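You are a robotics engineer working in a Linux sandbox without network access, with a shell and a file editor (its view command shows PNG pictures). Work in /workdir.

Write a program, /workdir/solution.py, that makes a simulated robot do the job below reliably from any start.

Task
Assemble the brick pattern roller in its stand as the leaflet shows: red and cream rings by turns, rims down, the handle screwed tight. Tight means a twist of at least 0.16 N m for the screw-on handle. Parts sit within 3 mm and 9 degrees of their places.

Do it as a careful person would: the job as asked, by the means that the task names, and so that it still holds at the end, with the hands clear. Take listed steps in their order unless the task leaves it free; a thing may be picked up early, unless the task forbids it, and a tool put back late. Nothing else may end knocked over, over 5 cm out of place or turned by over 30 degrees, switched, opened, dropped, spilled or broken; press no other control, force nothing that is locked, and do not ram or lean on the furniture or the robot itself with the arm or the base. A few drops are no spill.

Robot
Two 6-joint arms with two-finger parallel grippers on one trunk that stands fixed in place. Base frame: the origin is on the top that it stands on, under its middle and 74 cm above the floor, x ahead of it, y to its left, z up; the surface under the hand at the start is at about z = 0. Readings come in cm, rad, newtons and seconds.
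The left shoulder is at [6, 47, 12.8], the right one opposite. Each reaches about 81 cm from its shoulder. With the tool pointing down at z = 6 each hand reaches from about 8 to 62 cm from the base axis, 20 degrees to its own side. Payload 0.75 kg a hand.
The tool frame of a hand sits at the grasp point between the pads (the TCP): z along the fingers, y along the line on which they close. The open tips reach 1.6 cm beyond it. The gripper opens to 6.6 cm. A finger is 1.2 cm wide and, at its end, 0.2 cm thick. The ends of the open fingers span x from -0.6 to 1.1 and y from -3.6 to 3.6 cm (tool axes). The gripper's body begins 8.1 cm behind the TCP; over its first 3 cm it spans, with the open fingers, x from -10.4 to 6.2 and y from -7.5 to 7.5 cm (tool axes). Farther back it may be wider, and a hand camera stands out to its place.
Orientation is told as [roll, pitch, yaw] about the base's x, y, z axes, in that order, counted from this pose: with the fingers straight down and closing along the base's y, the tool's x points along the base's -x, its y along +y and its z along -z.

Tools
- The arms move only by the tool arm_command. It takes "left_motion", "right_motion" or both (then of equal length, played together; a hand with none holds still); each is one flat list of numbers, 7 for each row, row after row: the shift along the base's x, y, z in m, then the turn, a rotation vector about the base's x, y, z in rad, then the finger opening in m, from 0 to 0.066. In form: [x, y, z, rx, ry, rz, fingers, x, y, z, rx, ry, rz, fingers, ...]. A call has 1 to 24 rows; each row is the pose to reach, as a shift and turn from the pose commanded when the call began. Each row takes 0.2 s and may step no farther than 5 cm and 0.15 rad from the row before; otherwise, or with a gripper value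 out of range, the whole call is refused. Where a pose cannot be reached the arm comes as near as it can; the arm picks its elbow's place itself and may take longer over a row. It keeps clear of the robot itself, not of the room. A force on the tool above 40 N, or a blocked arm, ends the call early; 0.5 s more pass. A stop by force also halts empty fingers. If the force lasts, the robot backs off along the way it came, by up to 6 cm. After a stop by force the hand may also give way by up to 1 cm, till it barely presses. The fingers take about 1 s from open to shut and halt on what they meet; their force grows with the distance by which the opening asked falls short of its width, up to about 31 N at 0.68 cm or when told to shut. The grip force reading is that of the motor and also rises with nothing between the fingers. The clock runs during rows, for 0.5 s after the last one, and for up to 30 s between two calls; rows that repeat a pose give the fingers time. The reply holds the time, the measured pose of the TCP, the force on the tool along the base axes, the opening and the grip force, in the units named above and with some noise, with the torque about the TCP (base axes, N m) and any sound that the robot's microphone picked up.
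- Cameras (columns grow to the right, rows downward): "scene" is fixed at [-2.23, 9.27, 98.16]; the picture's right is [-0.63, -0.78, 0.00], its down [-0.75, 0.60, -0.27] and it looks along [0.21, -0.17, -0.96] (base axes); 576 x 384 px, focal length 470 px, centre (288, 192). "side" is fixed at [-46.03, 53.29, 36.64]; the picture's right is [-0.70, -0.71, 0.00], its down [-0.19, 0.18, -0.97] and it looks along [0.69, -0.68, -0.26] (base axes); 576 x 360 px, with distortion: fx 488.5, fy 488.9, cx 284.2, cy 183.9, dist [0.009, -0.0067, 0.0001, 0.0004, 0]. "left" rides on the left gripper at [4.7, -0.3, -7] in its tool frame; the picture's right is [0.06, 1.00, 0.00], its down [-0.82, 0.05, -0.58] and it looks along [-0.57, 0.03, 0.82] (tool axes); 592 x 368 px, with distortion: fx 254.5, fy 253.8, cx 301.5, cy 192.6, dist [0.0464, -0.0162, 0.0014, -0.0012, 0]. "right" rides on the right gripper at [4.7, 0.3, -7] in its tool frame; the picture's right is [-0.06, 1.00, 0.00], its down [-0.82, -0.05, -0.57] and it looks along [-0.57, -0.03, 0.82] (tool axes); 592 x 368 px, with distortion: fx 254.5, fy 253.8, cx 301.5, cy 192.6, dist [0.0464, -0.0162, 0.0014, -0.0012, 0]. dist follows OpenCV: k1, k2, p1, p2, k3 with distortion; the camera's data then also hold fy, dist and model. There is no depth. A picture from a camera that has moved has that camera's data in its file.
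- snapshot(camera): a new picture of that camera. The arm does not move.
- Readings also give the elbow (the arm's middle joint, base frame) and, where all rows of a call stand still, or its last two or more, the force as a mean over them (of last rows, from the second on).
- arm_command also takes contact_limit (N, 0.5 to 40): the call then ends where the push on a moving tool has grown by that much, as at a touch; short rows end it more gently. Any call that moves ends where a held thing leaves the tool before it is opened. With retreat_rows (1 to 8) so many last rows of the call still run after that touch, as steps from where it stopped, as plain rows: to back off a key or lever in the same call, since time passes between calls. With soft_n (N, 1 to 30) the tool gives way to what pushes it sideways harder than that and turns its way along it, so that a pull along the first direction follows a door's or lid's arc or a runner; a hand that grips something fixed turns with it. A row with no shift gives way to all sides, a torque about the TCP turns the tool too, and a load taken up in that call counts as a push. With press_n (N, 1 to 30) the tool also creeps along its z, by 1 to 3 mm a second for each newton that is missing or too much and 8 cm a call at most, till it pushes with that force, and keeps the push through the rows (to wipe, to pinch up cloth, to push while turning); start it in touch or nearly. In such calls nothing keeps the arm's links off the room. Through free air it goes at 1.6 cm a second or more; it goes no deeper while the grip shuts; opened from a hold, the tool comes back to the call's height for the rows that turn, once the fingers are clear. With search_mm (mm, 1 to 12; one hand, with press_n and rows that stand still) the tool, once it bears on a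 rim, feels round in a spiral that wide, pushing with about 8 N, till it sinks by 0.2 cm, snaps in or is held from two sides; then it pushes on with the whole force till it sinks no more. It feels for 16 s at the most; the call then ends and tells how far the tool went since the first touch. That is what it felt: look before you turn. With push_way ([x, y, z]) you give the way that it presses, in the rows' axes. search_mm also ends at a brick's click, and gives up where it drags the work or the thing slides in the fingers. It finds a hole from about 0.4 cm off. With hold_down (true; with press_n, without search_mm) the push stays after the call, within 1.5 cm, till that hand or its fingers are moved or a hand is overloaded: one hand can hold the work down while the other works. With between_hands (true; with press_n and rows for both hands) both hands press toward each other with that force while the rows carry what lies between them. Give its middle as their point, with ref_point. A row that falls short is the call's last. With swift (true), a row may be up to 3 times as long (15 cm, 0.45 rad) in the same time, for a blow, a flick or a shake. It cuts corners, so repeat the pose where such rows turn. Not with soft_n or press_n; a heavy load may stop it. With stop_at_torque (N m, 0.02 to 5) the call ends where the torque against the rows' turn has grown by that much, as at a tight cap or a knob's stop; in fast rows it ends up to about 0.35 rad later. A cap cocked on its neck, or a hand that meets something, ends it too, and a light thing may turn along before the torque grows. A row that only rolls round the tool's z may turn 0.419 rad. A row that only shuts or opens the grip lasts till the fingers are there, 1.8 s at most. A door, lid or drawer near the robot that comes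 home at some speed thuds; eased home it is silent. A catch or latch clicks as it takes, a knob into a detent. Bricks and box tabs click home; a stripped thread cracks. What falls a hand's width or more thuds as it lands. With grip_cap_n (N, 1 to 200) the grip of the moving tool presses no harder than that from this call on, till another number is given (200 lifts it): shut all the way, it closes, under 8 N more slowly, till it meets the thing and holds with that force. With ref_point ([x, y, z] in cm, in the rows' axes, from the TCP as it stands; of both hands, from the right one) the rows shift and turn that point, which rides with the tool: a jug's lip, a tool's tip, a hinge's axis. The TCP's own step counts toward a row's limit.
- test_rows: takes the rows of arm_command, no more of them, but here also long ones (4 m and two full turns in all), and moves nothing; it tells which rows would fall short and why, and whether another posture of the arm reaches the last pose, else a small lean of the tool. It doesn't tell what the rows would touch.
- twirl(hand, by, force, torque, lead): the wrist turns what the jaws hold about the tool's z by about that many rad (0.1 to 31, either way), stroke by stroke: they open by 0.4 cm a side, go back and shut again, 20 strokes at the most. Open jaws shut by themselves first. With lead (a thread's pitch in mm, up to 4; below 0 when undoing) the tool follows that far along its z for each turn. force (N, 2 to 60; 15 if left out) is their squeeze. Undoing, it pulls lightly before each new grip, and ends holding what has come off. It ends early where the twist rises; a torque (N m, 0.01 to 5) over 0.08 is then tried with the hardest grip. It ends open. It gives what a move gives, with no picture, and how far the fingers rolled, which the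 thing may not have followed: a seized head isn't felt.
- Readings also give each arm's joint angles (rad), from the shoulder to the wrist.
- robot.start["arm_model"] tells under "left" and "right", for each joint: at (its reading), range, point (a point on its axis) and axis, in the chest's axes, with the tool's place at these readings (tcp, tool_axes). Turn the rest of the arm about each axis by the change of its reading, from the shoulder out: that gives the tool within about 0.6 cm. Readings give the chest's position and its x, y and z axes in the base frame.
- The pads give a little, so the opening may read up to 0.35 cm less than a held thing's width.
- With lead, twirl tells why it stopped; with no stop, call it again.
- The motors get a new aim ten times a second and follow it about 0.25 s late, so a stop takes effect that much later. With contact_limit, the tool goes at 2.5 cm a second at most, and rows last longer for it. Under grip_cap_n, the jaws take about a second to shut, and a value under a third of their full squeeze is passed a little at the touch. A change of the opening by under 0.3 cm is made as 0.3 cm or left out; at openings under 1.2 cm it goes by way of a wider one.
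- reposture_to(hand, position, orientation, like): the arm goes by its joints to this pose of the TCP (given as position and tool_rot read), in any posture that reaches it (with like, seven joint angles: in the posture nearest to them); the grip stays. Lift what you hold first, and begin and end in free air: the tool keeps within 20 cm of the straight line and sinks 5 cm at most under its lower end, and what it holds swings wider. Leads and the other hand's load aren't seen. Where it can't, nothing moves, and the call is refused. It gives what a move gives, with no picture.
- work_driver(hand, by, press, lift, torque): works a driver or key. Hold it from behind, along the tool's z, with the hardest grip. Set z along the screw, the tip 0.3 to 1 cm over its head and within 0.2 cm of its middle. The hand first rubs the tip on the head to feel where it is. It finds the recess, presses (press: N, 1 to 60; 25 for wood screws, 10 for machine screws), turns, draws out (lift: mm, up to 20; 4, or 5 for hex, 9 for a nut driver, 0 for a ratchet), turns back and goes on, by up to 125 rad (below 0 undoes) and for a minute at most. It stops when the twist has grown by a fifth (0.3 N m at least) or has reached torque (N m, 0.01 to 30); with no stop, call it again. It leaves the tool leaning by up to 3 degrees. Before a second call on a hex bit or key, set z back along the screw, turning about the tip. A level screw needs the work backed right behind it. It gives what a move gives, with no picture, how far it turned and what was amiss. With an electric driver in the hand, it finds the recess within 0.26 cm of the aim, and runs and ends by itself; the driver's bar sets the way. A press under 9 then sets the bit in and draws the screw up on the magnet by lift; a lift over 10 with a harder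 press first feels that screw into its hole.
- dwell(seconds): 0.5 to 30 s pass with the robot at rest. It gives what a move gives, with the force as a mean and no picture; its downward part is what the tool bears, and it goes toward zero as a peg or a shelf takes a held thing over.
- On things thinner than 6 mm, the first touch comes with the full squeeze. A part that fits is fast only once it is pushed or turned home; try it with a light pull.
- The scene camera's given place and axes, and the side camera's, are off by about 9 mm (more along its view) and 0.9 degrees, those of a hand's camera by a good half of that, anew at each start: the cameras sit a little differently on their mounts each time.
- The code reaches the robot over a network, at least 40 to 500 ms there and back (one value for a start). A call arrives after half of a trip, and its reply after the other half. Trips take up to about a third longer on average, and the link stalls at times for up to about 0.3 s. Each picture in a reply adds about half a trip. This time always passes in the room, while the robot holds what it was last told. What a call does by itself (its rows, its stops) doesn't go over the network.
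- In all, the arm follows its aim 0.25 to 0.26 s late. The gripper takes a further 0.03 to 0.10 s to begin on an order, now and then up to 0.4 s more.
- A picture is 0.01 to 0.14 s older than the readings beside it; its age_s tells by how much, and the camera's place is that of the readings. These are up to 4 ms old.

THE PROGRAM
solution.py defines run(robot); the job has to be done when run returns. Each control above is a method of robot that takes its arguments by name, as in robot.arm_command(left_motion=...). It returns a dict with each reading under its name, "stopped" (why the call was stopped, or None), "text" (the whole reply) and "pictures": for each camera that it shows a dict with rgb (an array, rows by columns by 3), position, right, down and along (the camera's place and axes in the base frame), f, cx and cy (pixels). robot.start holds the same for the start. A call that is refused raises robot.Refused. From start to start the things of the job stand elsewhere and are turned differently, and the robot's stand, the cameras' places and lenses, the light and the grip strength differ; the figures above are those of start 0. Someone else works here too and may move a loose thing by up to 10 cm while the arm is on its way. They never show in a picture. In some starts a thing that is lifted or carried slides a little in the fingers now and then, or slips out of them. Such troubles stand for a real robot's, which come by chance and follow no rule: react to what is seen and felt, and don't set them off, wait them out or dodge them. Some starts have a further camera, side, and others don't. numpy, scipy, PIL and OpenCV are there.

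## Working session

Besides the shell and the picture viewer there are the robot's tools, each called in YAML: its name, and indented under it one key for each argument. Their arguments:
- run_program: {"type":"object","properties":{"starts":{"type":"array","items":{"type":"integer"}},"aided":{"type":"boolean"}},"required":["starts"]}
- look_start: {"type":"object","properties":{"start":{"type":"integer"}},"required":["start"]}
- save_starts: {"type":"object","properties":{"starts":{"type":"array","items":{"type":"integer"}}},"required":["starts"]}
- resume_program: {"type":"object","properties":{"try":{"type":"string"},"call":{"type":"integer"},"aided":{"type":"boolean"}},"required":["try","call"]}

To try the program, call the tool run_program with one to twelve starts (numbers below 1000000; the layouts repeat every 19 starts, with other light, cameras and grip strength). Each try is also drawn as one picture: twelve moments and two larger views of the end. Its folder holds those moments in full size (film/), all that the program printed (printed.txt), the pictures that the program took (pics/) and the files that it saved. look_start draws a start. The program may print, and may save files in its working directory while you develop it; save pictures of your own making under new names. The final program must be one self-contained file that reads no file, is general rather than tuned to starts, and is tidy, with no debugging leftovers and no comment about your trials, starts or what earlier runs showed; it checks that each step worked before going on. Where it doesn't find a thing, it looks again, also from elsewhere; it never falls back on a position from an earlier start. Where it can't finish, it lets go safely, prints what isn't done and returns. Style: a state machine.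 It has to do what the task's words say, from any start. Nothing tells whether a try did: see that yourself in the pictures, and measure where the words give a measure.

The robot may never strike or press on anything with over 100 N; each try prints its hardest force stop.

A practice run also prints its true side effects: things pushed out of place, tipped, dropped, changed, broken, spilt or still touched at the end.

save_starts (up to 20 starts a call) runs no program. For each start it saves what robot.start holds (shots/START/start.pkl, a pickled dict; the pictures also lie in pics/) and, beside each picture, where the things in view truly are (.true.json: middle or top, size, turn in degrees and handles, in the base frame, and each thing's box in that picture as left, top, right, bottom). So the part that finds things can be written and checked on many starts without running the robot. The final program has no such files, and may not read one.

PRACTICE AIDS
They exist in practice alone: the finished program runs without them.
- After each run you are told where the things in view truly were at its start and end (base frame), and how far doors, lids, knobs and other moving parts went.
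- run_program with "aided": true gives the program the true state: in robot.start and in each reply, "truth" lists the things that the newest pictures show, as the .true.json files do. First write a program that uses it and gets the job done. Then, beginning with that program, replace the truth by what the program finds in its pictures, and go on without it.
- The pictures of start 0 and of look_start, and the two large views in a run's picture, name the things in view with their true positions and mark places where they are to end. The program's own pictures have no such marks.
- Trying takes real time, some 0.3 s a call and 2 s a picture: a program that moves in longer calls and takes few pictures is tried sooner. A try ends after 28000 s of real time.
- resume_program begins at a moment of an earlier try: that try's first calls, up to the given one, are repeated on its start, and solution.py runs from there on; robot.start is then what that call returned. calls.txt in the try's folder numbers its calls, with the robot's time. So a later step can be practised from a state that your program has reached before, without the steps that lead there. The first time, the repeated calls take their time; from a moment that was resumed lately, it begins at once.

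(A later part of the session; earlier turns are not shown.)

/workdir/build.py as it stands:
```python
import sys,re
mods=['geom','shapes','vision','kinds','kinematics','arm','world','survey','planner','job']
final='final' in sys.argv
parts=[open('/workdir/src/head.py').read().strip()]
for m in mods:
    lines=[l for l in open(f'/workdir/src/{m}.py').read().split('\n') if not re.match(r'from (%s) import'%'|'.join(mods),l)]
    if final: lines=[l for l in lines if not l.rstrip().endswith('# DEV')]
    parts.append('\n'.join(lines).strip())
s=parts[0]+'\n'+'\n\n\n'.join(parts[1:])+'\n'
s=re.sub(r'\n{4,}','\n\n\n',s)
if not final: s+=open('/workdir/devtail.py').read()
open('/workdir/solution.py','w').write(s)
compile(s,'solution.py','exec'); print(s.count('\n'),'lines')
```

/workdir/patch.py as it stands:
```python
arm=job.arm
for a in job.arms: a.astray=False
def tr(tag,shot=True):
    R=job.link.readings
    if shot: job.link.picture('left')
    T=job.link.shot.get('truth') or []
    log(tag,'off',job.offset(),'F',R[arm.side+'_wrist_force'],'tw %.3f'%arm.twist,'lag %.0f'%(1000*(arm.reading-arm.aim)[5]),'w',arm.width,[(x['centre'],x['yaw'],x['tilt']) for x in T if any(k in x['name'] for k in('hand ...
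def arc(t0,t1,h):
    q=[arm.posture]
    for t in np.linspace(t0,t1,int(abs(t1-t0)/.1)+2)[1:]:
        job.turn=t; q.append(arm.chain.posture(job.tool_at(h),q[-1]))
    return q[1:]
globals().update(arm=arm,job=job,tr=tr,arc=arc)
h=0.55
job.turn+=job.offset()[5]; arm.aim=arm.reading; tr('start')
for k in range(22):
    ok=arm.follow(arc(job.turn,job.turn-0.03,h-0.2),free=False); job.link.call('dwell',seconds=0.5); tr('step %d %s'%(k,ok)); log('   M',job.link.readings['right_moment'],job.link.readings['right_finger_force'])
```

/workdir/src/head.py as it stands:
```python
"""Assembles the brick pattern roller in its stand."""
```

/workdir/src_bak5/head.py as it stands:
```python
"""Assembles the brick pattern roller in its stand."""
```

```bash
cd /workdir; cat src/arm.py src/world.py src/planner.py
```

```text
from kinds import *
from kinematics import *

OPEN = 6.6
TIP = np.array([0.5, 0.0, 1.6])                              # middle of the fingertips in the tool's frame
EMPTY = 0.6                                                  # shut fingers that read less than this hold nothing
# How far each joint's aim has to lead it (rad) against friction and weight, going backward and forward.
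LEADS = np.array([(-1.7, 3.0), (-24, -3.0), (-18, -1.7), (-1.1, 6.7), (-2.6, 5.3), (-2.6, 4.5)]) * 1e-3


def burden(posture):
    """The factor on each joint's lead: the shoulder bears more the farther it leans out."""
    return np.array([1, max(0.4, 1 + posture[1]), 1, 1, 1, 1])


class Link:
    """The robot and its newest readings."""

    def __init__(self, robot):
        self.robot, self.readings = robot, robot.start

    def call(self, control, **arguments):
        """Make a move. False if it was refused or cut short."""
        try:
            self.readings = getattr(self.robot, control)(**arguments)
        except self.robot.Refused:
            log('REFUSED', control, _tb.format_exc()[-200:])  # DEV
            return False
        return self.readings["stopped"] is None and "out of reach" not in self.readings["text"]

    def picture(self, camera):
        data = self.robot.snapshot(camera=camera)
        self.shot = data  # DEV
        return Picture(data["pictures"][camera], 120.0 if camera == "scene" else 28.0)


class Fingers:
    """The two fingers at one opening, in the tool's frame."""

    spacing = 0.2
    EDGES = [((1.125, 1.526, -3.1), (0.486, 0.22, 0), 16), ((0.486, 0, 0), (-0.486, 0, 0), 8),
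             ((-0.486, 0, 0), (-2.136, 0.457, -4.6), 16)]
    BULK = [(0.49, 0, 0), (0.49, 0.22, 0), (-0.49, 0, 0), (-0.49, 0.22, 0), (1.13, 1.55, -3.1), (-2.14, 0.46, -4.6),
            (1.4, 3.2, -5.2), (1.4, 2.3, -5.2), (-3.0, 0.7, -7.0), (-0.7, 4.0, -7.0)]

    def __init__(self, opening):
        self.sides = [lambda p, s=s: (np.array(p) + (0, opening / 2, 0)) * (1, s, 1) + TIP for s in (1, -1)]
        self.pattern = Pattern(*[line_rows(*[side(p) for p in (a, b)[::way]], 0, 0.15, BLACK, count)
                                 for side, way in zip(self.sides, (1, -1)) for a, b, count in self.EDGES])

    def outline(self, eye):
        rows = self.pattern.rows
        return rows[:, :3], rows[:, 3:6], np.ones(len(rows))

    def hulls(self):
        return [side(self.BULK) for side in self.sides]


def hand_spheres(opening):
    """Spheres (x, y, z, radius) round the gripper and its camera, in the tool's frame."""
    half = opening / 2
    finger = [(0.2, half + 0.12, 1.25, 0.2), (0.8, half + 0.12, 1.25, 0.2), (0.4, half + 0.3, 0.4, 0.8),
              (0.2, half + 0.7, -1.3, 1.5), (0.0, half + 1.2, -3.8, 2.3), (0.0, half + 1.4, -6.5, 2.5)]
    body = [(0, y, -10, 3.0) for y in (-5.3, -2, 2, 5.3)] + [(4.6, 0, -9.2, 3.3), (-5, 0, -11, 3.2), (-8.2, 0, -11, 3.5),
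                                                           (0, 0, -14.5, 4.2), (0, 0, -20, 4.2)]
    return np.array(finger + [(x, -y, z, r) for x, y, z, r in finger] + body)


class Arm:
    """One arm with its camera. Postures and poses are true ones: the readings plus the calibrated offsets."""

    def __init__(self, link, side):
        self.link, self.side, start = link, side, link.readings
        self.chain = Chain(start["arm_model"][side], np.array(start["chest position"]))
        read = frame(start[side + "_position"], Rotation.from_euler("xyz", start[side + "_tool_rot"]).as_matrix() @ DOWNWARD)
        self.mount = inv(read) @ Picture(start["pictures"][side]).pose
        self.offsets, self.opening, self.load, self.grasp, self.hold = np.zeros(6), OPEN, None, None, None
        self.aim, self.astray, self.leads, self.ways = self.reading, False, LEADS.copy(), np.zeros(6, int)

    @property
    def reading(self):
        return np.array(self.link.readings[self.side + "_joint angles"])[JOINTS]

    @property
    def posture(self):
        return self.reading + self.offsets

    @property
    def tool(self):
        return self.chain.tool(self.posture)

    @property
    def width(self):
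        return self.link.readings[self.side + "_gripper_width"]

    @property
    def twist(self):
        """The torque on the tool about its own axis (N m)."""
        return float(self.chain.tool(self.reading)[:3, 2] @ self.link.readings[self.side + "_moment"])

    def spheres(self, postures, opening):
        """Middles and radii of spheres round the hand and the forearm, in the base frame."""
        elbow, wrist, tool = self.chain.links(postures)
        hand = hand_spheres(opening)
        forearm = [(wrist + share * (elbow - wrist))[..., None, :] for share in (0.2, 0.4, 0.7)]
        return np.concatenate([carry(tool, hand[:, :3])] + forearm, -2), np.r_[hand[:, 3], 4.0, 4.0, 4.0]

    def picture(self, hide_fingers=True):
        picture = self.link.picture(self.side)
        picture.pose = self.tool @ self.mount
        for hull in Fingers(self.width).hulls() if hide_fingers else ():
            picture.block(carry(self.tool, hull), 3)
        return picture

    def follow(self, postures, stride=3.0, free=True, **options):
        """Go through the postures, at most stride cm a row, leading each joint by its lag. False if stopped.

        After a free move, what is left of the error goes into the leads for the next moves.
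        """
        aims, here = [], self.posture
        for goal in postures:
            change = goal - here
            self.ways = np.where(np.abs(change) > 0.002, change > 0, self.ways)
            line = self.chain.tool(here + np.linspace(0, 1, 9)[:, None] * change)
            steps = step_between(line[:-1], line[1:])
            count = int(8 * max(norm(steps[:, :3]).max(), 30 * norm(steps[:, 3:]).max()) / stride) + 1
            lead = self.leads[range(6), self.ways] * burden(goal)
            aims += [here + change * (k + 1) / count - self.offsets + lead for k in range(count)]
            here = goal
        jump = step_between(self.chain.tool(self.aim), self.chain.tool(aims[0]))
        aims[:1] = np.linspace(self.aim, aims[0], int(max(norm(jump[:3]) / 4, norm(jump[3:]) / 0.12)) + 2)[1:]
        for first in range(0, len(aims), 24):
            if not self.send(aims[first:first + 24], **options):
                return False
        log('    miss', self.side, np.round(1000 * (self.posture - here)), 'lead', np.round(1000 * self.leads[range(6), self.ways]))  # DEV
        if free and self.astray:
            self.aim, self.astray = self.aim + self.posture - here, False
        elif free:
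            self.leads[range(6), self.ways] += 0.7 * (here - self.posture) / burden(here)
            self.leads = np.clip(self.leads, LEADS - 0.018, LEADS + 0.018)
        return True

    def rows(self, aims):
        origin, poses = self.chain.tool(self.aim), self.chain.tool(np.array(aims))
        rows = np.column_stack([(poses[:, :3, 3] - origin[:3, 3]) / 100, rotvec(poses[:, :3, :3] @ origin[:3, :3].T),
                                np.full(len(poses), self.opening / 100)])
        return {self.side + "_motion": rows.ravel().tolist()}

    def send(self, aims, **options):
        done = self.link.call("arm_command", **self.rows(aims), **options)
        return self.arrive(aims[-1], done)

    def arrive(self, aim, done):
        """Keep track of the robot's aim. After a stop it is only roughly known, till a free move shows it."""
        self.aim, self.astray = (aim, self.astray) if done else (self.reading + LEADS.mean(1) * burden(self.reading), True)
        return done

    def find_waist_limit(self):
        """Ask how far the waist may turn toward the trunk before the robot counts it as meeting itself."""
        turns = np.linspace(1.15, 1.61, 24)
        text = self.link.robot.test_rows(**self.rows([np.r_[turn, self.aim[1:]] for turn in turns]))["text"]
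        short = re.search(r"fall short: row (\d+)", text)
        self.chain.limits[0, 1] = (turns[max(0, int(short.group(1)) - 2)] if short else turns[-1]) - 0.02
        log('waist limit', self.chain.limits[0, 1], text[:200])  # DEV

    def swing(self, posture):
        """Go by the joints, for paths on which the wrist passes through straight."""
        aim = posture - self.offsets + LEADS.mean(1) * burden(posture)
        pose = self.chain.tool(aim)
        done = self.link.call("reposture_to", hand=self.side, position=pose[:3, 3].tolist(), like=np.insert(aim, 2, 0).tolist(),
                              orientation=Rotation.from_matrix(pose[:3, :3] @ DOWNWARD).as_euler("xyz").tolist())
        self.astray &= not done
        return self.arrive(aim, done)

    def line(self, goal, start=None):
        """Postures along the straight line to a pose of the tool."""
        postures = [self.posture if start is None else start]
        pose = self.chain.tool(postures[0])
        step = step_between(pose, goal)
        count = int(max(norm(step[:3]) / 1.5, norm(step[3:]) / 0.1)) + 1
        for k in range(count):
            postures.append(self.chain.posture(nudge(pose, step * (k + 1) / count), postures[-1]))
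        return postures[1:]

    def slide(self, goal, **options):
        return self.follow(self.line(goal), **options)

    def settle(self, goal, tolerance=0.12, tries=3):
        """Bring the tool to a pose in free air. Each correction takes a run-up from above in all joints, so that
        none sticks."""
        done = self.slide(goal)
        posture = self.chain.posture(goal, self.posture)
        run_up = self.chain.posture(raised(goal, 1.0), posture) - posture
        run_up = posture + np.copysign(np.maximum(np.abs(run_up), 0.012), run_up)
        for _ in range(tries):
            miss = step_between(goal, self.tool)
            log('  settle', _, miss)  # DEV
            if not done or (norm(miss[:3]) < tolerance and norm(miss[3:]) < 0.012):
                break
            done = self.follow([run_up, run_up, posture, posture])
        else: log('  settle end', step_between(goal, self.tool))  # DEV
        return done

    def back_off(self, distance):
        return self.slide(self.tool @ frame(-distance * UP))

    def grip(self, opening):
        """Open or shut the fingers and wait until they are at rest."""
        self.opening = opening
        for _ in range(4):
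            before = self.width
            self.send([self.aim])
            if abs(self.width - opening) < 0.1 or (_ and abs(self.width - before) < 0.04):
                break
from arm import *

MAST = Shape([(ROUND, [(0, 0), (5.5, 0), (5.5, 60), (0, 60)])], 5)
SHOULDER_BASE = Shape([(ROUND, [(0, 0), (11.5, 0), (11.5, 2), (8, 2), (8, 17), (0, 17)])], 5)
WALL_BEHIND_LEAFLET = 20.0


class Thing:
    def __init__(self, kind, pose):
        self.kind, self.pose, self.shape = kind, pose, kind.shape


def peaks(poses, scores, count, distance):
    """The best few poses that lie a distance apart from each other."""
    scores, found = scores.copy(), []
    while len(found) < count and len(scores) and scores.max() > 0.1:
        found.append(poses[scores.argmax()])
        scores[apart(poses, found[-1]) < distance] = 0
    return found


def places(region, step, heights, yaws):
    """Upright poses all over a region (x from, x to, y from, y to)."""
    return upright(*combinations(np.arange(*region[:2], step), np.arange(*region[2:], step), heights, yaws))


class World:
    """What is known of the things on the table, and how much room they leave for the arms."""

    def __init__(self, arms):
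        self.arms, self.things = arms, []

    def all(self, *kinds):
        return [thing for thing in self.things if thing.kind in kinds]

    def one(self, kind):
        return next(iter(self.all(kind)), None)

    def screens(self, but):
        """The shapes and poses of the other things near one, which may hide it."""
        return [(t.shape, t.pose) for t in self.things
                if t is not but and t.kind is not BOARD and apart(t.pose, but.pose) < 14 + t.kind.radius]

    def ground(self, points):
        """Height of the flat surface (table, board or the stand's plate) under points."""
        height = np.zeros(points.shape[:-1])
        for thing in self.all(BOARD, STAND):
            top = thing.shape.solids[0][3] + 0.02
            local = carry(inv(thing.pose), points.reshape(-1, 3)) * (1, 1, 0) + (0, 0, top / 2)
            height[(thing.shape.distance(local) < 0).reshape(height.shape)] = top
        return height

    def distance(self, points, ignore=()):
        """How far points are from the table, the wall, the robot's fixed parts and the things."""
        flat = points.reshape(-1, 3)
        result = flat[:, 2].copy()
        solids = [(t.shape, t.pose) for t in self.things if t not in ignore] + [(MAST, np.eye(4))]
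        solids += [(SHOULDER_BASE, frame(arm.chain.shoulder * (1, 1, 0))) for arm in self.arms]
        for shape, pose in solids:
            local = carry(inv(pose), flat)
            near = np.all((local > shape.low - 7) & (local < shape.high + 7), axis=1)
            result[near] = np.minimum(result[near], shape.distance(local[near]))
        for leaflet in self.all(LEAFLET):
            depth = carry(LEAFLET_ON_TABLE @ inv(leaflet.pose), flat)[:, 0]
            result = np.minimum(result, WALL_BEHIND_LEAFLET - depth)
        return result.reshape(points.shape[:-1])

    def gaps(self, arm, postures, opening, ignore=(), other=None, floor=0.0):
        """The room round each of an arm's spheres. other: postures of the other arm, if not its present one."""
        middles, radii = arm.spheres(postures, opening)
        room = np.minimum(self.distance(middles, ignore + (arm.load,)), middles[..., 2] - floor)
        elbow = arm.chain.links(postures)[0]
        for share in (0.3, 0.55):
            upper = arm.chain.shoulder + share * (elbow - arm.chain.shoulder)
            room[..., :-3] = np.minimum(room, norm(middles - upper[..., None, :]) - 6)[..., :-3]
        mate = self.mate(arm)
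        for posture in [mate.posture] if other is None else other:
            for middle, radius in zip(*mate.spheres(posture, OPEN)):
                if radius > 0.5:
                    room = np.minimum(room, norm(middles - middle) - radius - 1.5)
        return room - radii

    def mate(self, arm):
        return self.arms[1 - self.arms.index(arm)]

    def rate(self, arm, poses, opening, **surroundings):
        """For tool poses: both postures that reach each, and what speaks against them (inf: won't do)."""
        postures, reach = arm.chain.solve(poses)
        slack, bend = arm.chain.slack(postures - arm.offsets), np.abs(postures[..., 4])
        able = (slack > 0) & (reach > 0.7) & (bend > 0.2)
        cost = np.where(able, ramp(slack, 0.15, 0) + 2 * ramp(reach, 3, 0.7) + 2 * ramp(bend, 0.6, 0.2)
                        + 0.3 * np.abs(postures[..., 3]) + 0.1 * np.abs(postures[..., 5]), np.inf)
        if able.any():
            gaps = self.gaps(arm, postures[able], opening, **surroundings)
            cost[able] += np.where(gaps.min(-1) > 0, (ramp(gaps, 1.5, 0) ** 2).sum(-1), np.inf)
        return postures, cost

    def viewpoint(self, arm, target, wish, round_by=0.0, **surroundings):
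        """A posture in which the arm's camera looks at a point, near to a wish for the hand's lean sideways,
        lean forward, roll (rad) and distance (cm). round_by takes the hand round the point, away from the trunk.
        None if there is no such posture."""
        change = np.array(combinations((-0.5, -0.25, 0, 0.25, 0.5), (-0.4, -0.2, 0, 0.2, 0.4, 0.6),
                                       (-1.0, -0.5, 0, 0.5, 1.0), (-3, 0, 4, 8, 14)))
        side, lean, roll, distance = change + np.array(wish)[:, None]
        heading = np.arctan2(*(target - arm.chain.shoulder)[1::-1]) - round_by * np.sign(arm.chain.shoulder[1])
        axes = about_z(heading) @ about(0, side) @ about_y(-lean) @ about_z(roll) @ DOWNWARD
        sight = arm.mount[:3, 3] + distance[:, None] * (arm.mount[:3, :3] @ unit((0, -0.22, 1)))
        postures, cost = self.rate(arm, frame(target - (axes @ sight[..., None])[..., 0], axes), OPEN, **surroundings)
        cost = cost[0] + ((change.T / (0.25, 0.25, 0.5, 5)) ** 2).sum(1)
        return postures[0, cost.argmin()] if np.isfinite(cost.min()) else None

    def travel(self, arm, goal, floor=0.0):
        """Take the arm, with what it holds, to a posture by the lowest way that is clear."""
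        start, best = arm.posture, None
        for height in (0, 8, 12, 16, 20, 25, 30, 36):
            ends = []
            for end in (start, goal):
                tool = arm.chain.tool(end)
                ends.append([end] + (arm.line(raised(tool, height - tool[2, 3]), end) if height > tool[2, 3] + 1 else []))
            over = np.linspace(ends[0][-1], ends[1][-1], 30)
            path = np.vstack([ends[0], over, ends[1][::-1]])
            room = self.room(arm, path, floor)
            margin = (room - np.minimum(2.5, np.minimum(room[0], room[-1]) - 0.2)).min()
            margin = min(margin, 10 * (arm.chain.slack(path - arm.offsets).min() + 0.02), 0)
            if best is None or margin > best[0] + 0.05:
                best = margin, ends, over, room.min()
            if margin == 0:
                break
        margin, (up, down), over, least = best
        log('travel', arm.side, 'height', height, 'margin %.2f least %.2f' % (margin, least), goal)  # DEV
        if margin < 0 and least < -0.3:
            return False
        if np.abs(over[:, 4]).min() > 0.18:
            return arm.follow(up[1:] + down[::-1])
        return arm.follow(up[1:]) and arm.swing(down[-1]) and arm.follow(down[-2::-1] if down[1:] else [])

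    def room(self, arm, postures, floor):
        """The room round each sphere of an arm and of its load."""
        room = self.gaps(arm, postures, arm.width, floor=floor)
        if arm.load is None:
            return room
        kind = arm.load.kind
        core = np.outer(np.linspace(0, kind.height, 8), UP)
        return np.hstack([room, self.distance(carry(arm.chain.tool(postures) @ arm.hold, core), (arm.load,)) - kind.radius])
from survey import *

APPROACH = 6.0
LIFT = 4.5

# A way to take a part: the hand, its kind of hold, the part's pose in the tool's frame, and the posture to start from.
Plan = namedtuple("Plan", "cost arm grasp hold posture part")


class Holds:
    """The ways to hold a kind of part: its poses in the tool's frame, and what speaks against each.

    The hand comes from above, turned about the part's axis and leaning about the line on which the fingers
    close (camera side down); it meets the axis at a height on the part, depth cm behind the fingertips.
    """

    def __init__(self, width, turns, leans, heights, depth, best_lean, on_ground=False):
        turn, lean, height = combinations(np.arange(turns) * 2 * np.pi / turns, np.radians(leans), heights)
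        self.width, self.opening = width, min(OPEN, width + 2.4)
        self.costs = np.abs(lean - np.radians(best_lean)) * 3 + 0.3 * np.abs(height - heights[0])
        if on_ground:
            height = height + 0.49 * np.abs(np.sin(lean)) + depth * np.cos(lean)
        self.poses = frame(TIP - depth * UP) @ inv(frame(np.outer(height, UP), about_z(turn) @ about_y(-lean) @ DOWNWARD))


HOLDS = {kind: Holds(2 * kind.radius, 24, np.arange(-20, 51, 10), [0.15], 0.35, 20, on_ground=True) for kind in WASHERS}
HOLDS[AXLE] = Holds(1.4, 4, np.arange(-90, 91, 5), [8.0, 9.5, 11.0], 0.8, 20)
HOLDS[HANDLE] = Holds(2.2, 4, np.arange(-100, 101, 5), [3.6], 1.3, 10)
SHIFTING_HOLDS = {**HOLDS, AXLE: Holds(2.2, 24, np.r_[-130:-50:10, 60:140:10], [3.2], 0.8, 90)}
TURNING_HOLDS = Holds(2.2, 1, np.arange(-50, 51, 5), [3.8], 1.3, 0)


class Planner:
    """Chooses hands, holds and postures."""

    def __init__(self, world):
        self.world = world

    def along(self, arm, tools, opening, ignore=()):
        """For tool poses [station, way]: the postures [wrist bend, station, way] and the cost [wrist bend, way]
        of going through each way's stations."""
        postures, costs = self.world.rate(arm, tools, opening, ignore=ignore, other=[PARKED])
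        jumps = np.abs(np.diff(postures, axis=1)).max((1, 3), initial=0)
        return postures, np.where(jumps < 1.5, costs.mean(1) + costs.max(1), np.inf)

    def taking(self, arm, thing, grasp):
        """Postures and costs for coming up to a part, taking it and lifting it."""
        tools = thing.pose @ inv(grasp.poses)
        postures, costs = self.along(arm, np.array([tools @ frame(-APPROACH * UP), tools, raised(tools, LIFT)]), grasp.opening)
        return postures, costs + grasp.costs

    def putting(self, arm, thing, grasp, holds, routes):
        """Postures [wrist bend, station, route, hold] and costs for taking a part along routes [station, route]."""
        tools = routes[:, :, None] @ inv(holds)
        postures, costs = self.along(arm, tools.reshape(len(routes), -1, 4, 4), grasp.opening, (thing,))
        return postures.reshape(2, *tools.shape[:3], 6), costs.reshape(2, *tools.shape[1:3])

    def transfer(self, thing, grasp, routes=None):
        """The best way to take a part, so that it can go along one of the routes if some are given."""
        plans = [Plan(np.inf, None, grasp, None, None, None)]
        for arm in self.world.arms:
            postures, costs = self.taking(arm, thing, grasp)
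            able = np.isfinite(costs.min(0))
            if able.any() and routes is not None:
                putting = self.putting(arm, thing, grasp, grasp.poses[able], routes)[1].min(1)
                costs[:, able] += np.minimum(putting, putting[::-1] + 1.5)
            bend, best = np.unravel_index(costs.argmin(), costs.shape)
            plans.append(Plan(costs.min(), arm, grasp, grasp.poses[best], postures[bend, 0, best], thing))
        return min(plans, key=lambda plan: plan.cost)

    def route(self, arm, routes):
        """The costs of the routes for the part that an arm holds, and the postures [route, station] on them."""
        postures, costs = self.putting(arm, arm.load, arm.grasp, arm.hold[None], routes)
        costs[int(arm.posture[4] > 0)] += 1.5
        return costs.min(0)[:, 0], postures[costs.argmin(0)[:, 0], :, np.arange(routes.shape[1]), 0]

    def spots(self, thing):
        """Routes [station, route] down to the free, level places where a part can be laid down."""
        kind, world = thing.kind, self.world
        poses = places((10, world.one(LEAFLET).pose[0, 3] - 5, -46, 46), 4.0, [0], np.arange(12) * np.pi / 6)
        if kind is AXLE or (kind is HANDLE and tilt_of(thing.pose) > 1):
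            poses = np.vstack([poses @ lying(0) @ upright(0, 0, 0, turn) for turn in np.arange(4) * QUARTER])
        core = carry(poses, np.outer(np.linspace(0, kind.height, 4), UP))
        ground = world.ground(core[:, :, None] + (kind.radius + 1) * np.r_[np.eye(3)[:2], -np.eye(3)[:2]]).reshape(len(poses), -1)
        poses[:, 2, 3] += ground[:, 0] + 0.15
        room = np.min([t.shape.distance(carry(inv(t.pose), core.reshape(-1, 3) + UP)).reshape(len(poses), -1).min(1)
                       for t in world.things if t is not thing and t.kind is not BOARD], 0)
        poses = poses[(np.ptp(ground, axis=1) < 0.1) & (room > kind.radius + 3)]
        return np.array([raised(poses, LIFT + 2), poses])

    def strokes(self, handle):
        """The best way to turn the handle: a plan, the handle's yaw at which a stroke ends, and a stroke's length."""
        grasp, ends, options = TURNING_HOLDS, np.arange(24) * np.pi / 12, []
        for arm, length in itertools.product(self.world.arms, (QUARTER, 2 * QUARTER)):
            stations = [(0, turn) for turn in np.arange(0, length + 0.01, QUARTER / 3)] + [(APPROACH, length)]
            routes = np.array([raised(upright(*handle.pose[:3, 3], ends + turn), height) for height, turn in stations])
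            postures, costs = self.putting(arm, handle, grasp, grasp.poses, routes)
            costs += 2 * grasp.costs + np.pi / length
            bend, route, hold = np.unravel_index(costs.argmin(), costs.shape)
            plan = Plan(costs.min(), arm, grasp, grasp.poses[hold], postures[bend, -1, route, hold], handle)
            options.append((plan, ends[route], length))
        return min(options, key=lambda option: option[0].cost)
```

```bash
cd /workdir; cat src/vision.py src/survey.py; cat devtail.py
```

```text
from shapes import *

WOOD, RED, CREAM, GREEN, BLACK, STEEL, WHITE = range(7)
CHANCE = np.random.default_rng(0)


def ramp(value, low, high):
    return np.clip((value - low) / (high - low), 0, 1)


class Picture:
    """A camera picture with its pose in the base frame and a map of how well each pixel suits each colour.

    In a search, things count in full up to near cm from the camera, and less beyond.
    """

    def __init__(self, data, near=28.0):
        self.data, self.near, rgb = data, near, data["rgb"].astype(np.float32)
        self.rgb = data["rgb"]  # DEV
        self.size = np.array(rgb.shape[1::-1])
        self.focal, self.centre = np.array([data["f"], data.get("fy", data["f"])]), np.array([data["cx"], data["cy"]])
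        self.distortion = data.get("dist", np.zeros(5))
        self.pose = frame(data["position"], axes_from(data["along"], data["right"]))
        self.tone = cv2.GaussianBlur((rgb / 255) ** 0.7, (0, 0), 0.7)
        self.grain = max(0.003, np.median(np.linalg.norm(self.tone[:, 2:] - self.tone[:, :-2], axis=2)) * 0.6)
        self.free = np.pad(np.ones(np.array(rgb.shape[:2]) - 8, np.uint8), 4)
        red, green, blue = np.moveaxis(np.log(cv2.GaussianBlur(rgb, (0, 0), 0.9) + 6), 2, 0)
        redness, warmth = red - green, red - blue
        self.redness = redness
        light = np.maximum(red, green) - np.percentile(green, 85)
        self.colours = np.stack([
            ramp(warmth, 0.4, 0.55) * ramp(redness, 0.9, 0.7) * ramp(redness, 0.0, 0.1),
            ramp(redness, 0.6, 0.9),
            ramp(light, -0.8, -0.4) * ramp(warmth, 0.65, 0.5) * ramp(warmth, 0.0, 0.1),
            ramp(green - blue, 0.08, 0.17) * ramp(redness, 0.12, 0.03) * ramp(light, -0.25, -0.55),
            ramp(light, -0.7, -1.1) * ramp(np.abs(warmth), 0.55, 0.35) * ramp(2 * green - red - blue, 0.4, 0.25),
            ramp(np.abs(warmth), 1.0, 0.4) * ramp(light, -2.0, -1.6),
            ramp(light, -0.8, -0.4) * ramp(np.abs(warmth), 0.4, 0.25) * ramp(redness, -0.1, -0.03)], -1)

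    def project(self, points):
        """Pixels of points given in the camera's frame."""
        depth = np.maximum(points[..., 2], 1e-3)
        x, y = np.clip(points[..., 0] / depth, -1.7, 1.7), np.clip(points[..., 1] / depth, -1.7, 1.7)
        k1, k2, p1, p2, k3 = self.distortion
        r = x * x + y * y
        gain = 1 + r * (k1 + r * (k2 + r * k3)) + 2 * (p1 * y + p2 * x)
        return np.stack([x * gain + p2 * r, y * gain + p1 * r], -1) * self.focal + self.centre

    def index(self, pixels):
        column, row = np.moveaxis(np.clip(pixels + 0.5, 0, self.size - 1).astype(int), -1, 0)
        return row, column

    def block(self, points, margin):
        """Leave out the pixels behind the hull of some points of the base frame."""
        hull = cv2.convexHull(self.project(carry(inv(self.pose), points)).round().astype(np.int32))
        cv2.fillConvexPoly(self.free, hull, 0)
        cv2.polylines(self.free, [hull], True, 0, 2 * margin + 1)

    def nearest_edges(self, pixels, normals, reach):
        """How far along each normal the likeliest edge lies (px), and how clear it is (0 to 1)."""
        offsets = np.arange(-reach - 1, reach + 1.01, 0.5)
        line = pixels[:, None] + offsets[None, :, None] * normals[:, None]
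        beside = (normals[:, ::-1] * (-1, 1))[:, None]
        profile = sum(cv2.remap(self.tone, (line + k * beside).astype(np.float32), None, cv2.INTER_LINEAR,
                                borderMode=cv2.BORDER_REPLICATE) for k in (-1, 0, 1)) / 3
        slope = np.linalg.norm(profile[:, 2:] - profile[:, :-2], axis=2)
        inner, offsets = slope[:, 1:-1], offsets[2:-2]
        peaks = (inner >= slope[:, :-2]) & (inner > slope[:, 2:])
        merit = peaks * inner / (inner + 4 * self.grain) * np.exp(-0.5 * (offsets / (0.6 * reach)) ** 2)
        best, rows = merit.argmax(1), np.arange(len(pixels))
        before, top, after = (slope[rows, best + k] for k in range(3))
        shift = 0.25 * (before - after) / np.minimum(before - 2 * top + after, -1e-9)
        clear = (merit[rows, best] > 0) * top ** 2 / (top ** 2 + (3 * self.grain) ** 2)
        return offsets[best] + np.clip(shift, -0.25, 0.25), clear


class Pattern:
    """A rough outline for searching: spots where a colour on the inside meets something else on the outside.

    A row holds a point, the outline's direction there, how far the outline bulges out from the point, how
    deep the colour goes in, and the colour.
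    """

    def __init__(self, *rows):
        self.rows = np.vstack(rows)

    def placed(self, pose):
        return np.hstack([carry(pose, self.rows[:, :3]), self.rows[:, 3:6] @ pose[:3, :3].T, self.rows[:, 6:]])

    def score(self, pictures, poses, gap, others=()):
        """How well (0 to 1) the pictures show the pattern at each pose, sampled gap cm to both sides of it."""
        bulge, depth, colour = self.rows[:, 6:7], self.rows[:, 7:8], self.rows[:, 8].astype(int)
        total, count = np.full(len(poses), 0.05), np.full(len(poses), 0.2)
        for picture in pictures:
            for start in range(0, len(poses), 2000):
                part = slice(start, start + 2000)
                local = inv(picture.pose) @ poses[part]
                turn = np.swapaxes(local[:, :3, :3], 1, 2)
                points = self.rows[:, :3] @ turn + local[:, None, :3, 3]
                outward = np.cross(points, self.rows[:, 3:6] @ turn)
                outward /= np.linalg.norm(outward, axis=2, keepdims=True)
                inside = picture.index(picture.project(points + outward * (bulge - np.minimum(gap, depth))))
                outside = picture.index(picture.project(points + outward * (bulge + gap)))
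                seen = picture.free[inside] & picture.free[outside]
                for other, place in others:
                    to_other = inv(place) @ picture.pose
                    seen &= ~other.hides(carry(to_other, points.reshape(-1, 3)), to_other[:3, 3]).reshape(seen.shape)
                contrast = np.where(colour == WOOD, np.maximum(picture.redness[inside] - picture.redness[outside], 0) ** 2,
                                    ((picture.tone[inside] - picture.tone[outside]) ** 2).sum(2))
                weight = (picture.near / np.maximum(picture.near, norm(local[:, :3, 3]))) ** 2
                total[part] += weight * (seen * np.sqrt(picture.colours[inside + (colour,)] * contrast / (contrast + 0.012))).mean(1)
                count[part] += weight * seen.mean(1)
        return (total / count) ** 2

    def polish(self, pictures, pose, spread, gaps, tries=300):
        """The best pose near a guess, by drawing ever closer round the best of many tries; with its score."""
        middle, scatter = np.zeros(6), np.diag(np.square(spread))
        for gap in gaps:
            steps = CHANCE.multivariate_normal(middle, scatter, tries)
            scores = self.score(pictures, nudge(pose, steps), gap)
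            best = steps[np.argsort(-scores)[:max(12, tries // 25)]]
            middle, scatter = best.mean(0), np.cov(best.T) + 0.1 * scatter
        pose = nudge(pose, middle)
        return pose, self.score(pictures, pose[None], gaps[-1])[0]


def loop_rows(radius, z, bulge, depth, colour, count, way=1):
    angle = np.linspace(0, 2 * np.pi, count, endpoint=False)
    return [(radius * c, radius * s, z, -way * s, way * c, 0, bulge, depth, colour)
            for c, s in zip(np.cos(angle), np.sin(angle))]


def line_rows(a, b, bulge, depth, colour, count):
    a, b = np.array(a, float), np.array(b, float)
    return [(*(a + (b - a) * (k + 0.5) / count), *unit(b - a), bulge, depth, colour) for k in range(count)]


def rod_rows(z0, z1, half, colour, count):
    return sum((line_rows((0, 0, a), (0, 0, b), half, 0.8 * half, colour, count) for a, b in ((z0, z1), (z1, z0))), [])


def plate_rows(half_x, half_y, z, bulge, depth, colour, count):
    corners = [(half_x, -half_y, z), (half_x, half_y, z), (-half_x, half_y, z), (-half_x, -half_y, z)]
    return sum((line_rows(corners[k - 1], corners[k], bulge, depth, colour, count) for k in range(4)), [])


def edge_terms(picture, shape, pose, reach, others):
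    """For a shape's visible edges: how a step of its pose moves them (px), how far off they are, how clear
    they are and how much they count."""
    local = inv(picture.pose) @ pose
    points, tangents, weights = shape.outline(inv(local)[:3, 3])
    near = carry(local, points)
    pixels = picture.project(near)
    seen = (picture.free[picture.index(pixels)] > 0) & (near[:, 2] > 2)
    for other, place in others:
        seen &= ~other.hides(carry(inv(place) @ pose, points), (inv(place) @ picture.pose)[:3, 3], 0.08)
    if not seen.any():
        return np.zeros((0, 9))
    points, tangents, weights, near, pixels = (a[seen] for a in (points, tangents, weights, near, pixels))
    slopes = np.stack([picture.project(near + 1e-3 * axis) - pixels for axis in local[:3, :3].T], -1) / 1e-3
    along = (slopes @ tangents[..., None])[..., 0]
    length = np.linalg.norm(along, axis=1) + 1e-9
    normals = along[:, ::-1] * (1, -1) / length[:, None]
    offsets, clear = picture.nearest_edges(pixels, normals, reach)
    pull = (normals[:, None] @ slopes)[:, 0]
    picture.drawn = pixels  # DEV
    return np.column_stack([pull, np.cross(points, pull), offsets, clear,
                            weights * np.minimum(1, length * shape.spacing / 3)])


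def fit(pictures, shape, guess, spread, others=(), reaches=(6, 4, 3, 2, 2), start=None):
    """Pull a shape's edges onto those in the pictures, from a guess that is good to about spread (cm, rad).

    Gives the pose, the share of its edges that the pictures bear out, and its information matrix.
    """
    pose, prior = guess if start is None else start, np.diag(1 / np.square(spread))
    for reach in reaches:
        terms = np.vstack([edge_terms(picture, shape, pose, reach, others) for picture in pictures])
        pull, offsets, clear, weights = terms[:, :6], terms[:, 6], terms[:, 7], terms[:, 8]
        step, back = np.zeros(6), step_between(pose, guess)
        for _ in range(4):
            trust = weights * clear / (1 + (3 * (offsets - pull @ step) / reach) ** 2)
            information = pull.T @ (pull * trust[:, None]) + prior
            step = np.linalg.solve(information, pull.T @ (trust * offsets) + prior @ back)
        pose = nudge(pose, step)
    borne = weights * clear * np.exp(-0.5 * ((offsets - pull @ step) / 0.8) ** 2)
    return pose, borne.sum() / (weights.sum() + 3), information


def best_fit(pictures, shape, guess, spread, others=(), tries=16):
    """Like fit, but from many starts round the guess and then round the best pose so far."""
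    best = fit(pictures, shape, guess, spread, others)
    for k in range(tries):
        start = nudge(guess if k < tries / 2 else best[0], CHANCE.normal(size=6) * spread * (1 if k < tries / 2 else 0.5))
        found = fit(pictures, shape, guess, spread, others, (8, 5, 3, 2), start)
        best = max(best, found, key=lambda item: item[1] - 0.004 * np.sum((step_between(guess, item[0]) / spread) ** 2))
    return fit(pictures, shape, guess, spread, others, (3, 2, 2), best[0])


def seek(pictures, shape, guess, spread, others=()):
    """Like best_fit, and if that finds little, once more and farther out."""
    near = best_fit(pictures, shape, guess, spread, others, 10)
    if near[1] > 0.55:
        return near
    far = best_fit(pictures, shape, guess, 3 * spread, others, 30)
    return far if far[1] > near[1] + 0.1 else near
from world import *

WORK_AREA = (2, 56, -46, 46)
PARKED = np.array([0.25, -0.75, 2.0, 0.0, 1.5, 0.25])
LOOKING_FLOOR = 16.5
FLAT = (1.0, 1.0, 0.3, 0.02, 0.02, 0.15)


class Calibration:
    """Finds the arms' joint offsets and camera mounts from pictures of the fingers, the boards and the stand."""

    def __init__(self, world):
        self.arms, self.marks, self.sightings = world.arms, world.all(BOARD, STAND), []
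        self.mounts, self.places = [arm.mount for arm in self.arms], np.array([t.pose for t in self.marks])
        arm_spread = [0.03, 0.015, 0.015, 0.07, 0.04, 0.07, 0.5, 0.5, 0.7, 0.012, 0.012, 0.012]
        self.spread = np.array(2 * arm_spread + len(self.marks) * [3, 3, 0.08, 0.002, 0.002, 0.1])
        self.values = np.zeros(len(self.spread))

    def run(self, views):
        """Calibrate from views (arm, joint readings, picture), whose pictures get their true poses. False if
        they show too little."""
        for arm in self.arms:
            if not self.find_fingers(arm, [picture for owner, _, picture in views if owner is arm]):
                return False
        self.solve()
        for view in views:
            self.sight(*view, roughly=True)
            self.solve()
        for _ in range(2):
            del self.sightings[len(self.arms):]
            seen = [self.sight(*view) for view in views]
            self.solve()
        for arm, reading, picture in views:
            picture.pose = arm.chain.tool(reading + arm.offsets) @ arm.mount
        log('calibration', seen, np.round(self.errors, 1), self.values)  # DEV
        return all(sum(count for count, view in zip(seen, views) if view[0] is arm) >= 6 for arm in self.arms)

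    def note(self, arm, reading, mark, seen, information, play):
        """Keep the pose of a mark (-1: the fingers) as the camera saw it; play is the camera's own (cm, rad)."""
        to_mark = adjoint(inv(seen))
        scatter = np.linalg.inv(information) + to_mark @ np.diag(np.repeat(play, 3) ** 2) @ to_mark.T
        self.sightings.append((self.arms.index(arm), reading, mark, seen, np.linalg.cholesky(np.linalg.inv(scatter)).T))

    def find_fingers(self, arm, pictures):
        """The fingers are what stays dark in all of a camera's pictures."""
        if len(pictures) < 4:
            return False
        light = np.median([picture.tone.mean(2) for picture in pictures], 0)
        grey = 255 * ramp(light / np.median(light[:len(light) // 3]), 0.55, 0.85)
        silhouette, fingers = Picture(dict(pictures[0].data, rgb=np.dstack(3 * [grey]))), Fingers(arm.width)
        for picture in pictures + [silhouette]:
            picture.pose = arm.mount
        found = []
        for _ in range(4):
            guess = fingers.pattern.polish([silhouette], np.eye(4), (0.6, 0.6, 0.9, 0.003, 0.003, 0.003),
                                           (0.5, 0.4, 0.3, 0.2, 0.15, 0.12), 600)[0]
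            found.append(fit([silhouette], fingers, guess, (0.3, 0.3, 0.3, 0.02, 0.02, 0.02)))
        tool, support, information = fit(pictures, fingers, max(found, key=lambda item: item[1])[0],
                                         (0.5, 0.5, 0.5, 0.05, 0.05, 0.05), reaches=(3, 2, 2))
        log('fingers', arm.side, [round(f[1], 2) for f in found], round(support, 2), tool[:3, 3])  # DEV
        self.note(arm, arm.reading, -1, inv(arm.mount) @ tool, information, (0.01, 0.002))
        for picture in pictures:
            for hull in fingers.hulls():
                picture.block(carry(tool, hull), 3)
< truncated lines 271-278 >
...  align(picture, self.marks, (1.2, 1.2, 1.0, 0.05, 0.05, 0.06))
        for index, mark in enumerate(self.marks):
            pose, support, information = fit([picture], mark.shape, mark.pose, spread, reaches=(8, 6, 4, 3, 2, 2))
            if support > 0.45:
                self.note(arm, reading, index, inv(picture.pose) @ pose, information - np.diag(0.98 / spread ** 2), (0.1, 0.003))
        return len(self.sightings) - before

    def solve(self):
        sides, readings, marks, seen, weights = (np.array(column) for column in zip(*self.sightings))

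        def misfits(values):
            tools, mounts = np.zeros_like(seen), np.zeros_like(seen)
            for k, arm in enumerate(self.arms):
                own = values[12 * k:12 * k + 12]
                tools[sides == k] = arm.chain.tool(readings[sides == k] + own[:6])
                mounts[sides == k] = nudge(self.mounts[k], own[6:])
            poses = np.where((marks < 0)[:, None, None], tools, nudge(self.places, values[24:].reshape(-1, 6))[marks])
            errors = (weights @ step_between(seen, inv(tools @ mounts) @ poses)[..., None])[..., 0]
            size = (errors ** 2).sum(1, keepdims=True) / 16 + 1e-9
            return np.r_[(errors * np.sqrt(np.log1p(size) / size)).ravel(), values / self.spread]

        result = least_squares(misfits, self.values, x_scale=self.spread, ftol=1e-4, max_nfev=30)
        self.values = result.x
        self.errors = norm(result.fun[:-len(self.values)].reshape(-1, 6))  # DEV
        for k, arm in enumerate(self.arms):
            arm.offsets, arm.mount = self.values[12 * k:12 * k + 6], nudge(self.mounts[k], self.values[12 * k + 6:12 * k + 12])
        for mark, pose in zip(self.marks, nudge(self.places, self.values[24:].reshape(-1, 6))):
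            mark.pose = pose


def align(picture, marks, spread):
    """Correct a picture's pose so that the marks lie where it shows them."""
    pattern = Pattern(*[mark.kind.pattern.placed(inv(picture.pose) @ mark.pose) for mark in marks])
    tries = [pattern.polish([picture], picture.pose, spread, (2.5, 2, 1.5, 1.1, 0.8, 0.6, 0.4, 0.3), 500) for _ in range(2)]
    moved = max(tries, key=lambda found: found[1])[0]
    picture.pose = picture.pose @ inv(moved) @ picture.pose


def lying(heading, tilt=QUARTER + 0.09, height=1.75):
    """The pose of the axle or the handle when it lies or leans, with the middle of its wood over the origin."""
    return frame(height * UP, about_z(heading) @ about_y(tilt)) @ frame(-2.5 * UP)


def nearest(pictures, thing, count=4):
    """The few pictures that show a thing best; none in which it is far off or mostly hidden."""
    points = carry(thing.pose, thing.shape.points[::5])
    shown = [p.free[p.index(p.project(carry(inv(p.pose), points)))].mean() / apart(p.pose, thing.pose) for p in pictures]
    return [pictures[k] for k in np.argsort(shown)[::-1][:count] if shown[k] > 0.018]


class Survey:
    """Finds the things in pictures."""

    def __init__(self, world):
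        self.world = world

    def search(self, pictures, kind, poses, gap, count, spread, others=()):
        """The likeliest poses of a kind among many, refined, as (merit, pose), best first."""
        found = []
        for pose in peaks(poses, kind.pattern.score(pictures, poses, gap), count, max(2.5, 0.5 * kind.radius)):
            pose, score = kind.pattern.polish(pictures, pose, spread, gap * np.array([1, 0.7, 0.5, 0.4]), 150)
            found.append((score, pose))
        return sorted(found, key=lambda item: -item[0])

    def plates(self, pictures, kind, count, taken=()):
        """Up to count boards or stands that the pictures show, apart from some things already taken."""
        step, yaws = (2.0, np.arange(18) * 0.175) if kind is BOARD else (1.5, np.arange(6) * 0.262)
        found, things = [], []
        for score, pose in self.search(pictures, kind, places(WORK_AREA, step, [0], yaws), 0.8 * step, 5, (1, 1, 0, 0, 0, 0.1)):
            pose, support, _ = fit(pictures, kind.shape, pose, (1, 1, 0.01, 0.001, 0.001, 0.1))
            found.append((score + support, pose))
        log(kind.name, [(round(m, 2), p[:2, 3]) for m, p in found])  # DEV
        for merit, pose in sorted(found, key=lambda item: -item[0]):
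            if merit > 0.6 and all(apart(pose, t.pose) > 12 for t in things + list(taken)):
                things.append(Thing(kind, pose))
        return things[:count]

    def furniture(self, pictures):
        """Start the world anew with both boards, the stand and the leaflet. False if one is missing."""
        boards = self.plates(pictures, BOARD, 2)
        things = boards + self.plates(pictures, STAND, 1, boards)
        if len(things) < 3:
            return False
        self.world.things = things + self.world.all(LEAFLET)
        return self.leaflet(pictures)

    def leaflet(self, pictures):
        beyond = max(t.pose[0, 3] for t in self.world.all(BOARD)) + 8
        poses = places((beyond, beyond + 30, -35, 35), 1.0, [0], np.arange(-5, 6) * 0.05) @ LEAFLET_ON_TABLE
        found = []
        for score, pose in self.search(pictures, LEAFLET, poses, 1.1, 4, (0.7, 0.5, 0.3, 0.01, 0.02, 0.01)):
            pose, support, _ = fit(pictures, LEAFLET.shape, pose, (1, 0.5, 0.5, 0.02, 0.03, 0.02))
            found.append((score + support + LEAFLET.pattern.score(pictures, pose[None], 3.0)[0], pose))
        log('leaflet', [(round(m, 2), p[:3, 3]) for m, p in found])  # DEV
        if found:
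            self.world.things = [t for t in self.world.things if t.kind is not LEAFLET]
            self.world.things.append(Thing(LEAFLET, max(found, key=lambda item: item[0])[1]))
        return bool(found)

    def holder(self, pictures):
        """Find the block that is fixed on one of the boards."""
        poses = [board.pose @ upright(0, 0, 0, turn) @ HOLDER_ON_BOARD for board in self.world.all(BOARD) for turn in (0, np.pi)]
        fits = [fit(pictures, HOLDER.shape, pose, (0.2, 0.2, 0.1, 0.005, 0.005, 0.02)) for pose in poses]
        log('holder', [round(f[1], 2) for f in fits])  # DEV
        self.world.things = [t for t in self.world.things if t.kind is not HOLDER]
        self.world.things.append(Thing(HOLDER, max(fits, key=lambda found: found[1])[0]))

    def resting(self, kind):
        """The poses in which a loose part may be at rest, one array for each way of resting."""
        spots = places(WORK_AREA, 0.8, [0], [0])
        spots[:, 2, 3] = self.world.ground(spots[:, :3, 3])
        if kind in WASHERS:
            return [spots]
        ways = [[lying(heading) for heading in np.arange(32) * np.pi / 16]]
        if kind is AXLE:
            ways.append([lying(heading, tilt, 2.5) for tilt in (0.55, 0.7, 0.85, 1.0) for heading in np.arange(-3, 4) * 0.15])
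        return [spots] + [np.vstack([spots @ pose for pose in way]) for way in ways]

    def refine(self, pictures, thing, spread, tries=8):
        """Fit a part, whatever its turn about its axis. Gives how well the pictures bear it out (0 to 2)."""
        others = self.world.screens(thing)
        pose = best_fit(pictures, thing.shape, thing.pose, np.r_[spread, 0.3], others, tries)[0]
        turned = [fit(pictures, thing.shape, pose @ upright(0, 0, 0, turn), (0.1, 0.1, 0.1, 0.02, 0.02, 0.2), others, (3, 2, 2))
                  for turn in np.arange(-3, 3) * QUARTER / 6]
        pose = max(turned, key=lambda found: found[1])[0]
        turn = upright(0, 0, 0, yaw_of(inv(thing.pose) @ pose))
        thing.pose, support, _ = fit(pictures, thing.shape, thing.pose @ turn, np.r_[np.full(3, max(spread[:3])), spread[3:], 0.5],
                                     others, (3, 2, 2), pose)
        thing.support = support  # DEV
        return 1.5 * support + 0.5 * thing.kind.pattern.score(pictures, thing.pose[None], 0.35, others)[0]

    def guesses(self, pictures, kind, count):
        """Rough poses in which the pictures may show parts of a kind."""
        poses = [holder.pose @ frame(HOLDER_FLOOR * UP) for holder in self.world.all(HOLDER) if kind is AXLE]
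        for way in self.resting(kind):
            inner = carry(way, [(1.5, 0, kind.height) if kind in WASHERS else (0, 0, 3.0)])[:, 0]
            suits, seen = np.sum([(p.free[at] * p.colours[at + (int(kind.pattern.rows[0, 8]),)], p.free[at])
                                  for p in pictures for at in [p.index(p.project(carry(inv(p.pose), inner)))]], 0)
            way = way[suits > 0.35 * seen]
            way = way[self.world.distance(carry(way, [(0, 0, kind.height / 2 + 0.3)]), tuple(self.world.all(BOARD)))[:, 0] > 0]
            poses += [pose for _, pose in self.search(pictures, kind, way, 0.7, count, (0.4, 0.4, 0.4, 0.08, 0.08, 0))]
        return poses

    def candidates(self, pictures, kind, count):
        """Likely parts of a kind, each with its merit."""
        things = [Thing(kind, pose) for pose in self.guesses(pictures, kind, count + 3)]
        spread, tries = ((0.3, 0.3, 0.3, 0.12, 0.12), 6) if kind in WASHERS else ((0.5, 0.5, 1.0, 0.12, 0.12), 14)
        return [(self.refine(best, thing, spread, tries), thing) for thing in things for best in [nearest(pictures, thing)] if best]

    def parts(self, pictures, kinds):
        """Add to the world the parts of the listed kinds that the pictures show. Gives the missing kinds."""
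        found = sum((self.candidates(pictures, kind, kinds.count(kind)) for kind in dict.fromkeys(kinds)), [])
        missing, taken = list(kinds), []
        for merit, thing in sorted(found, key=lambda item: -item[0] - 0.2 * (item[1].kind is AXLE)):
            core = carry(thing.pose, np.outer(np.linspace(0.2, 0.8, 5) * thing.kind.height, UP))
            ok = 0  # DEV
            if thing.kind in missing and merit > 0.85 and all(t.shape.distance(carry(inv(t.pose), core)).min() > 0.3 for t in taken):
                missing.remove(thing.kind)
                taken.append(thing)
                ok = 1  # DEV
            if merit > 0.8: log('  part', '*' * ok, thing.kind.name, '%.2f %.2f' % (merit, thing.support), np.round(thing.pose[:3, 3], 1), round(np.degrees(tilt_of(thing.pose))))  # DEV
        self.world.things += taken
        return missing

# ---------------------------------------------------------------- development tail
import pickle as _pk, time as _time, traceback as _tb, os as _os, io as _io
np.set_printoptions(precision=3, suppress=True, linewidth=220, legacy='1.25')
_log = open('log.txt', 'w'); _job = [None]; _t0 = _time.time(); _n = [0]; _calls = [0]
def log(*a):
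    j = _job[0]
    print('%.0f' % (j.link.readings['t'] if j else 0), *[str(x).replace('array', '').replace('\n', '') for x in a], file=_log, flush=True)
def dump(name, obj): _pk.dump(obj, open(name + '.pkl', 'wb'))
def compare(job, things=None):
    for t in things or job.world.things:
        key = {'red ring': 'red pattern', 'cream ring': 'cream pattern', 'axle': 'roller axle'}.get(t.kind.name, t.kind.name)
        c = carry(t.pose, [(0, 0, t.kind.height / 2)])[0]
        m = [x for x in job.link.shot.get('truth') or [] if key in x['name']] + ([] if things else [x for x in job.link.robot.start.get('truth') or [] if key in x['name']])
        if m:
            x = min(m, key=lambda x: norm(x['centre'] - c))
            log('  truth', t.kind.name, np.round(x['centre'], 2), 'err', np.round(c - x['centre'], 2), 'yaw %.1f err %.1f' % (x['yaw'], np.degrees(wrap(yaw_of(t.pose) - np.radians(x['yaw']), QUARTER))), 'tilt %.1f/%s' % (np.degrees(tilt_of(t.pose)), x['tilt']))
def truths(job):
    T = job.link.readings.get('truth') or []
    if T: log('  T', [(x['centre'], x['yaw'], x['tilt']) for x in T if any(k in x['name'] for k in ('handle', 'roller stand', 'roller axle'))])
def show(tag, picture, *items):
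    im = cv2.resize(((picture.rgb / 255) ** 0.75 * 255).astype(np.uint8), None, fx=2, fy=2, interpolation=cv2.INTER_CUBIC)
    for shape, pose, *others in items:
        picture.drawn = np.zeros((0, 2)); edge_terms(picture, shape, pose, 2, others[0] if others else ())
        for u, v in picture.drawn: cv2.circle(im, (int(2 * u + 1), int(2 * v + 1)), 1, (0, 255, 255), -1)
    if tag == 'sight': dump('s%03d' % (_n[0] + 1), dict(rgb=picture.rgb, pose=picture.pose, free=np.packbits(picture.free), f=picture.focal[0], fy=picture.focal[1], cx=picture.centre[0], cy=picture.centre[1], dist=picture.distortion, PIC=1, items=[(i[0].pieces, i[1]) for i in items]))
    _n[0] += 1; cv2.imwrite('o%03d_%s.jpg' % (_n[0], tag.replace(' ', '_')), im[..., ::-1]); log('  pic', _n[0], tag)
_G = globals()
class _P(_pk.Pickler):
    def persistent_id(self, o):
        if isinstance(o, Link): return 'LINK'
        if isinstance(o, Kind) or (isinstance(o, type) and _G.get(o.__name__) is o and o.__module__ == Job.__module__):
            return next(k for k, v in _G.items() if v is o)
class _U(_pk.Unpickler):
    def persistent_load(self, k): return self.link if k == 'LINK' else _G[k]
def checkpoint(job, state):
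    log('STATE', state, 'call', _calls[0], 'done', job.done)
    with open('ck%03d.pkl' % _calls[0], 'wb') as f: _P(f).dump((job, state, _calls[0], {k: v for k, v in job.link.readings.items() if k != 'pictures'}))
class _Counted:
    def __init__(s, robot): s._r = robot
    def __getattr__(s, k):
        v = getattr(s._r, k)
        if k in ('start', 'Refused'): return v
        def f(**a):
            _calls[0] += 1
            return v(**a)
        return f
_init = Job.__init__
def _init2(self, robot):
    _job[0] = None; _init(self, robot); _job[0] = self
Job.__init__ = _init2
_run = run
def run(robot):
    robot = _Counted(robot)
    try:
        if robot.start.get('t', 9) > 1:
            path, *rest = open('/workdir/resume.txt').read().split()
            u = _U(open('/workdir/runs/' + path, 'rb')); u.link = Link(robot)
            job, state, _calls[0], u.link.readings = u.load(); _job[0] = job
            if _os.path.exists('/workdir/patch.py'): exec(open('/workdir/patch.py').read(), _G, dict(job=job, robot=robot))
            if rest != ['none']: job.run(rest[0] if rest else state)
        else: _run(robot)
    except Exception: print('CRASH', _tb.format_exc()[-500:]); log(_tb.format_exc().replace('\n', ' | '))
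    finally: log('real time %.0f cpu %.0f' % (_time.time() - _t0, _time.process_time()))
_call = Link.call
def _call2(self, control, **k):
    r = _call(self, control, **k)
    extra = [l for l in self.readings['text'].split('\n') if l.strip() and not l.startswith(('t:', 'left_', 'right_', 'chest', 'left joints allow', 'right joints allow'))]
    if extra: log('  TEXT', control, ' / '.join(extra)[:600])
    return r
Link.call = _call2
_raw = []; _send = Arm.send
def _send2(self, aims, **k):
    q0, a0 = self.reading, self.aim; r = _send(self, aims, **k)
    _raw.append((self.side, a0, q0, np.array(aims), self.reading, self.load is not None, r, self.link.readings[self.side + '_wrist_force'], self.link.readings[self.side + '_moment'])); dump('raw', _raw)
    return r
Arm.send = _send2
```

```bash
cd /workdir; rm -f patch.py; python build.py; ls runs | tail -2
```

```text
1824 lines
026_start0
027_start0
```

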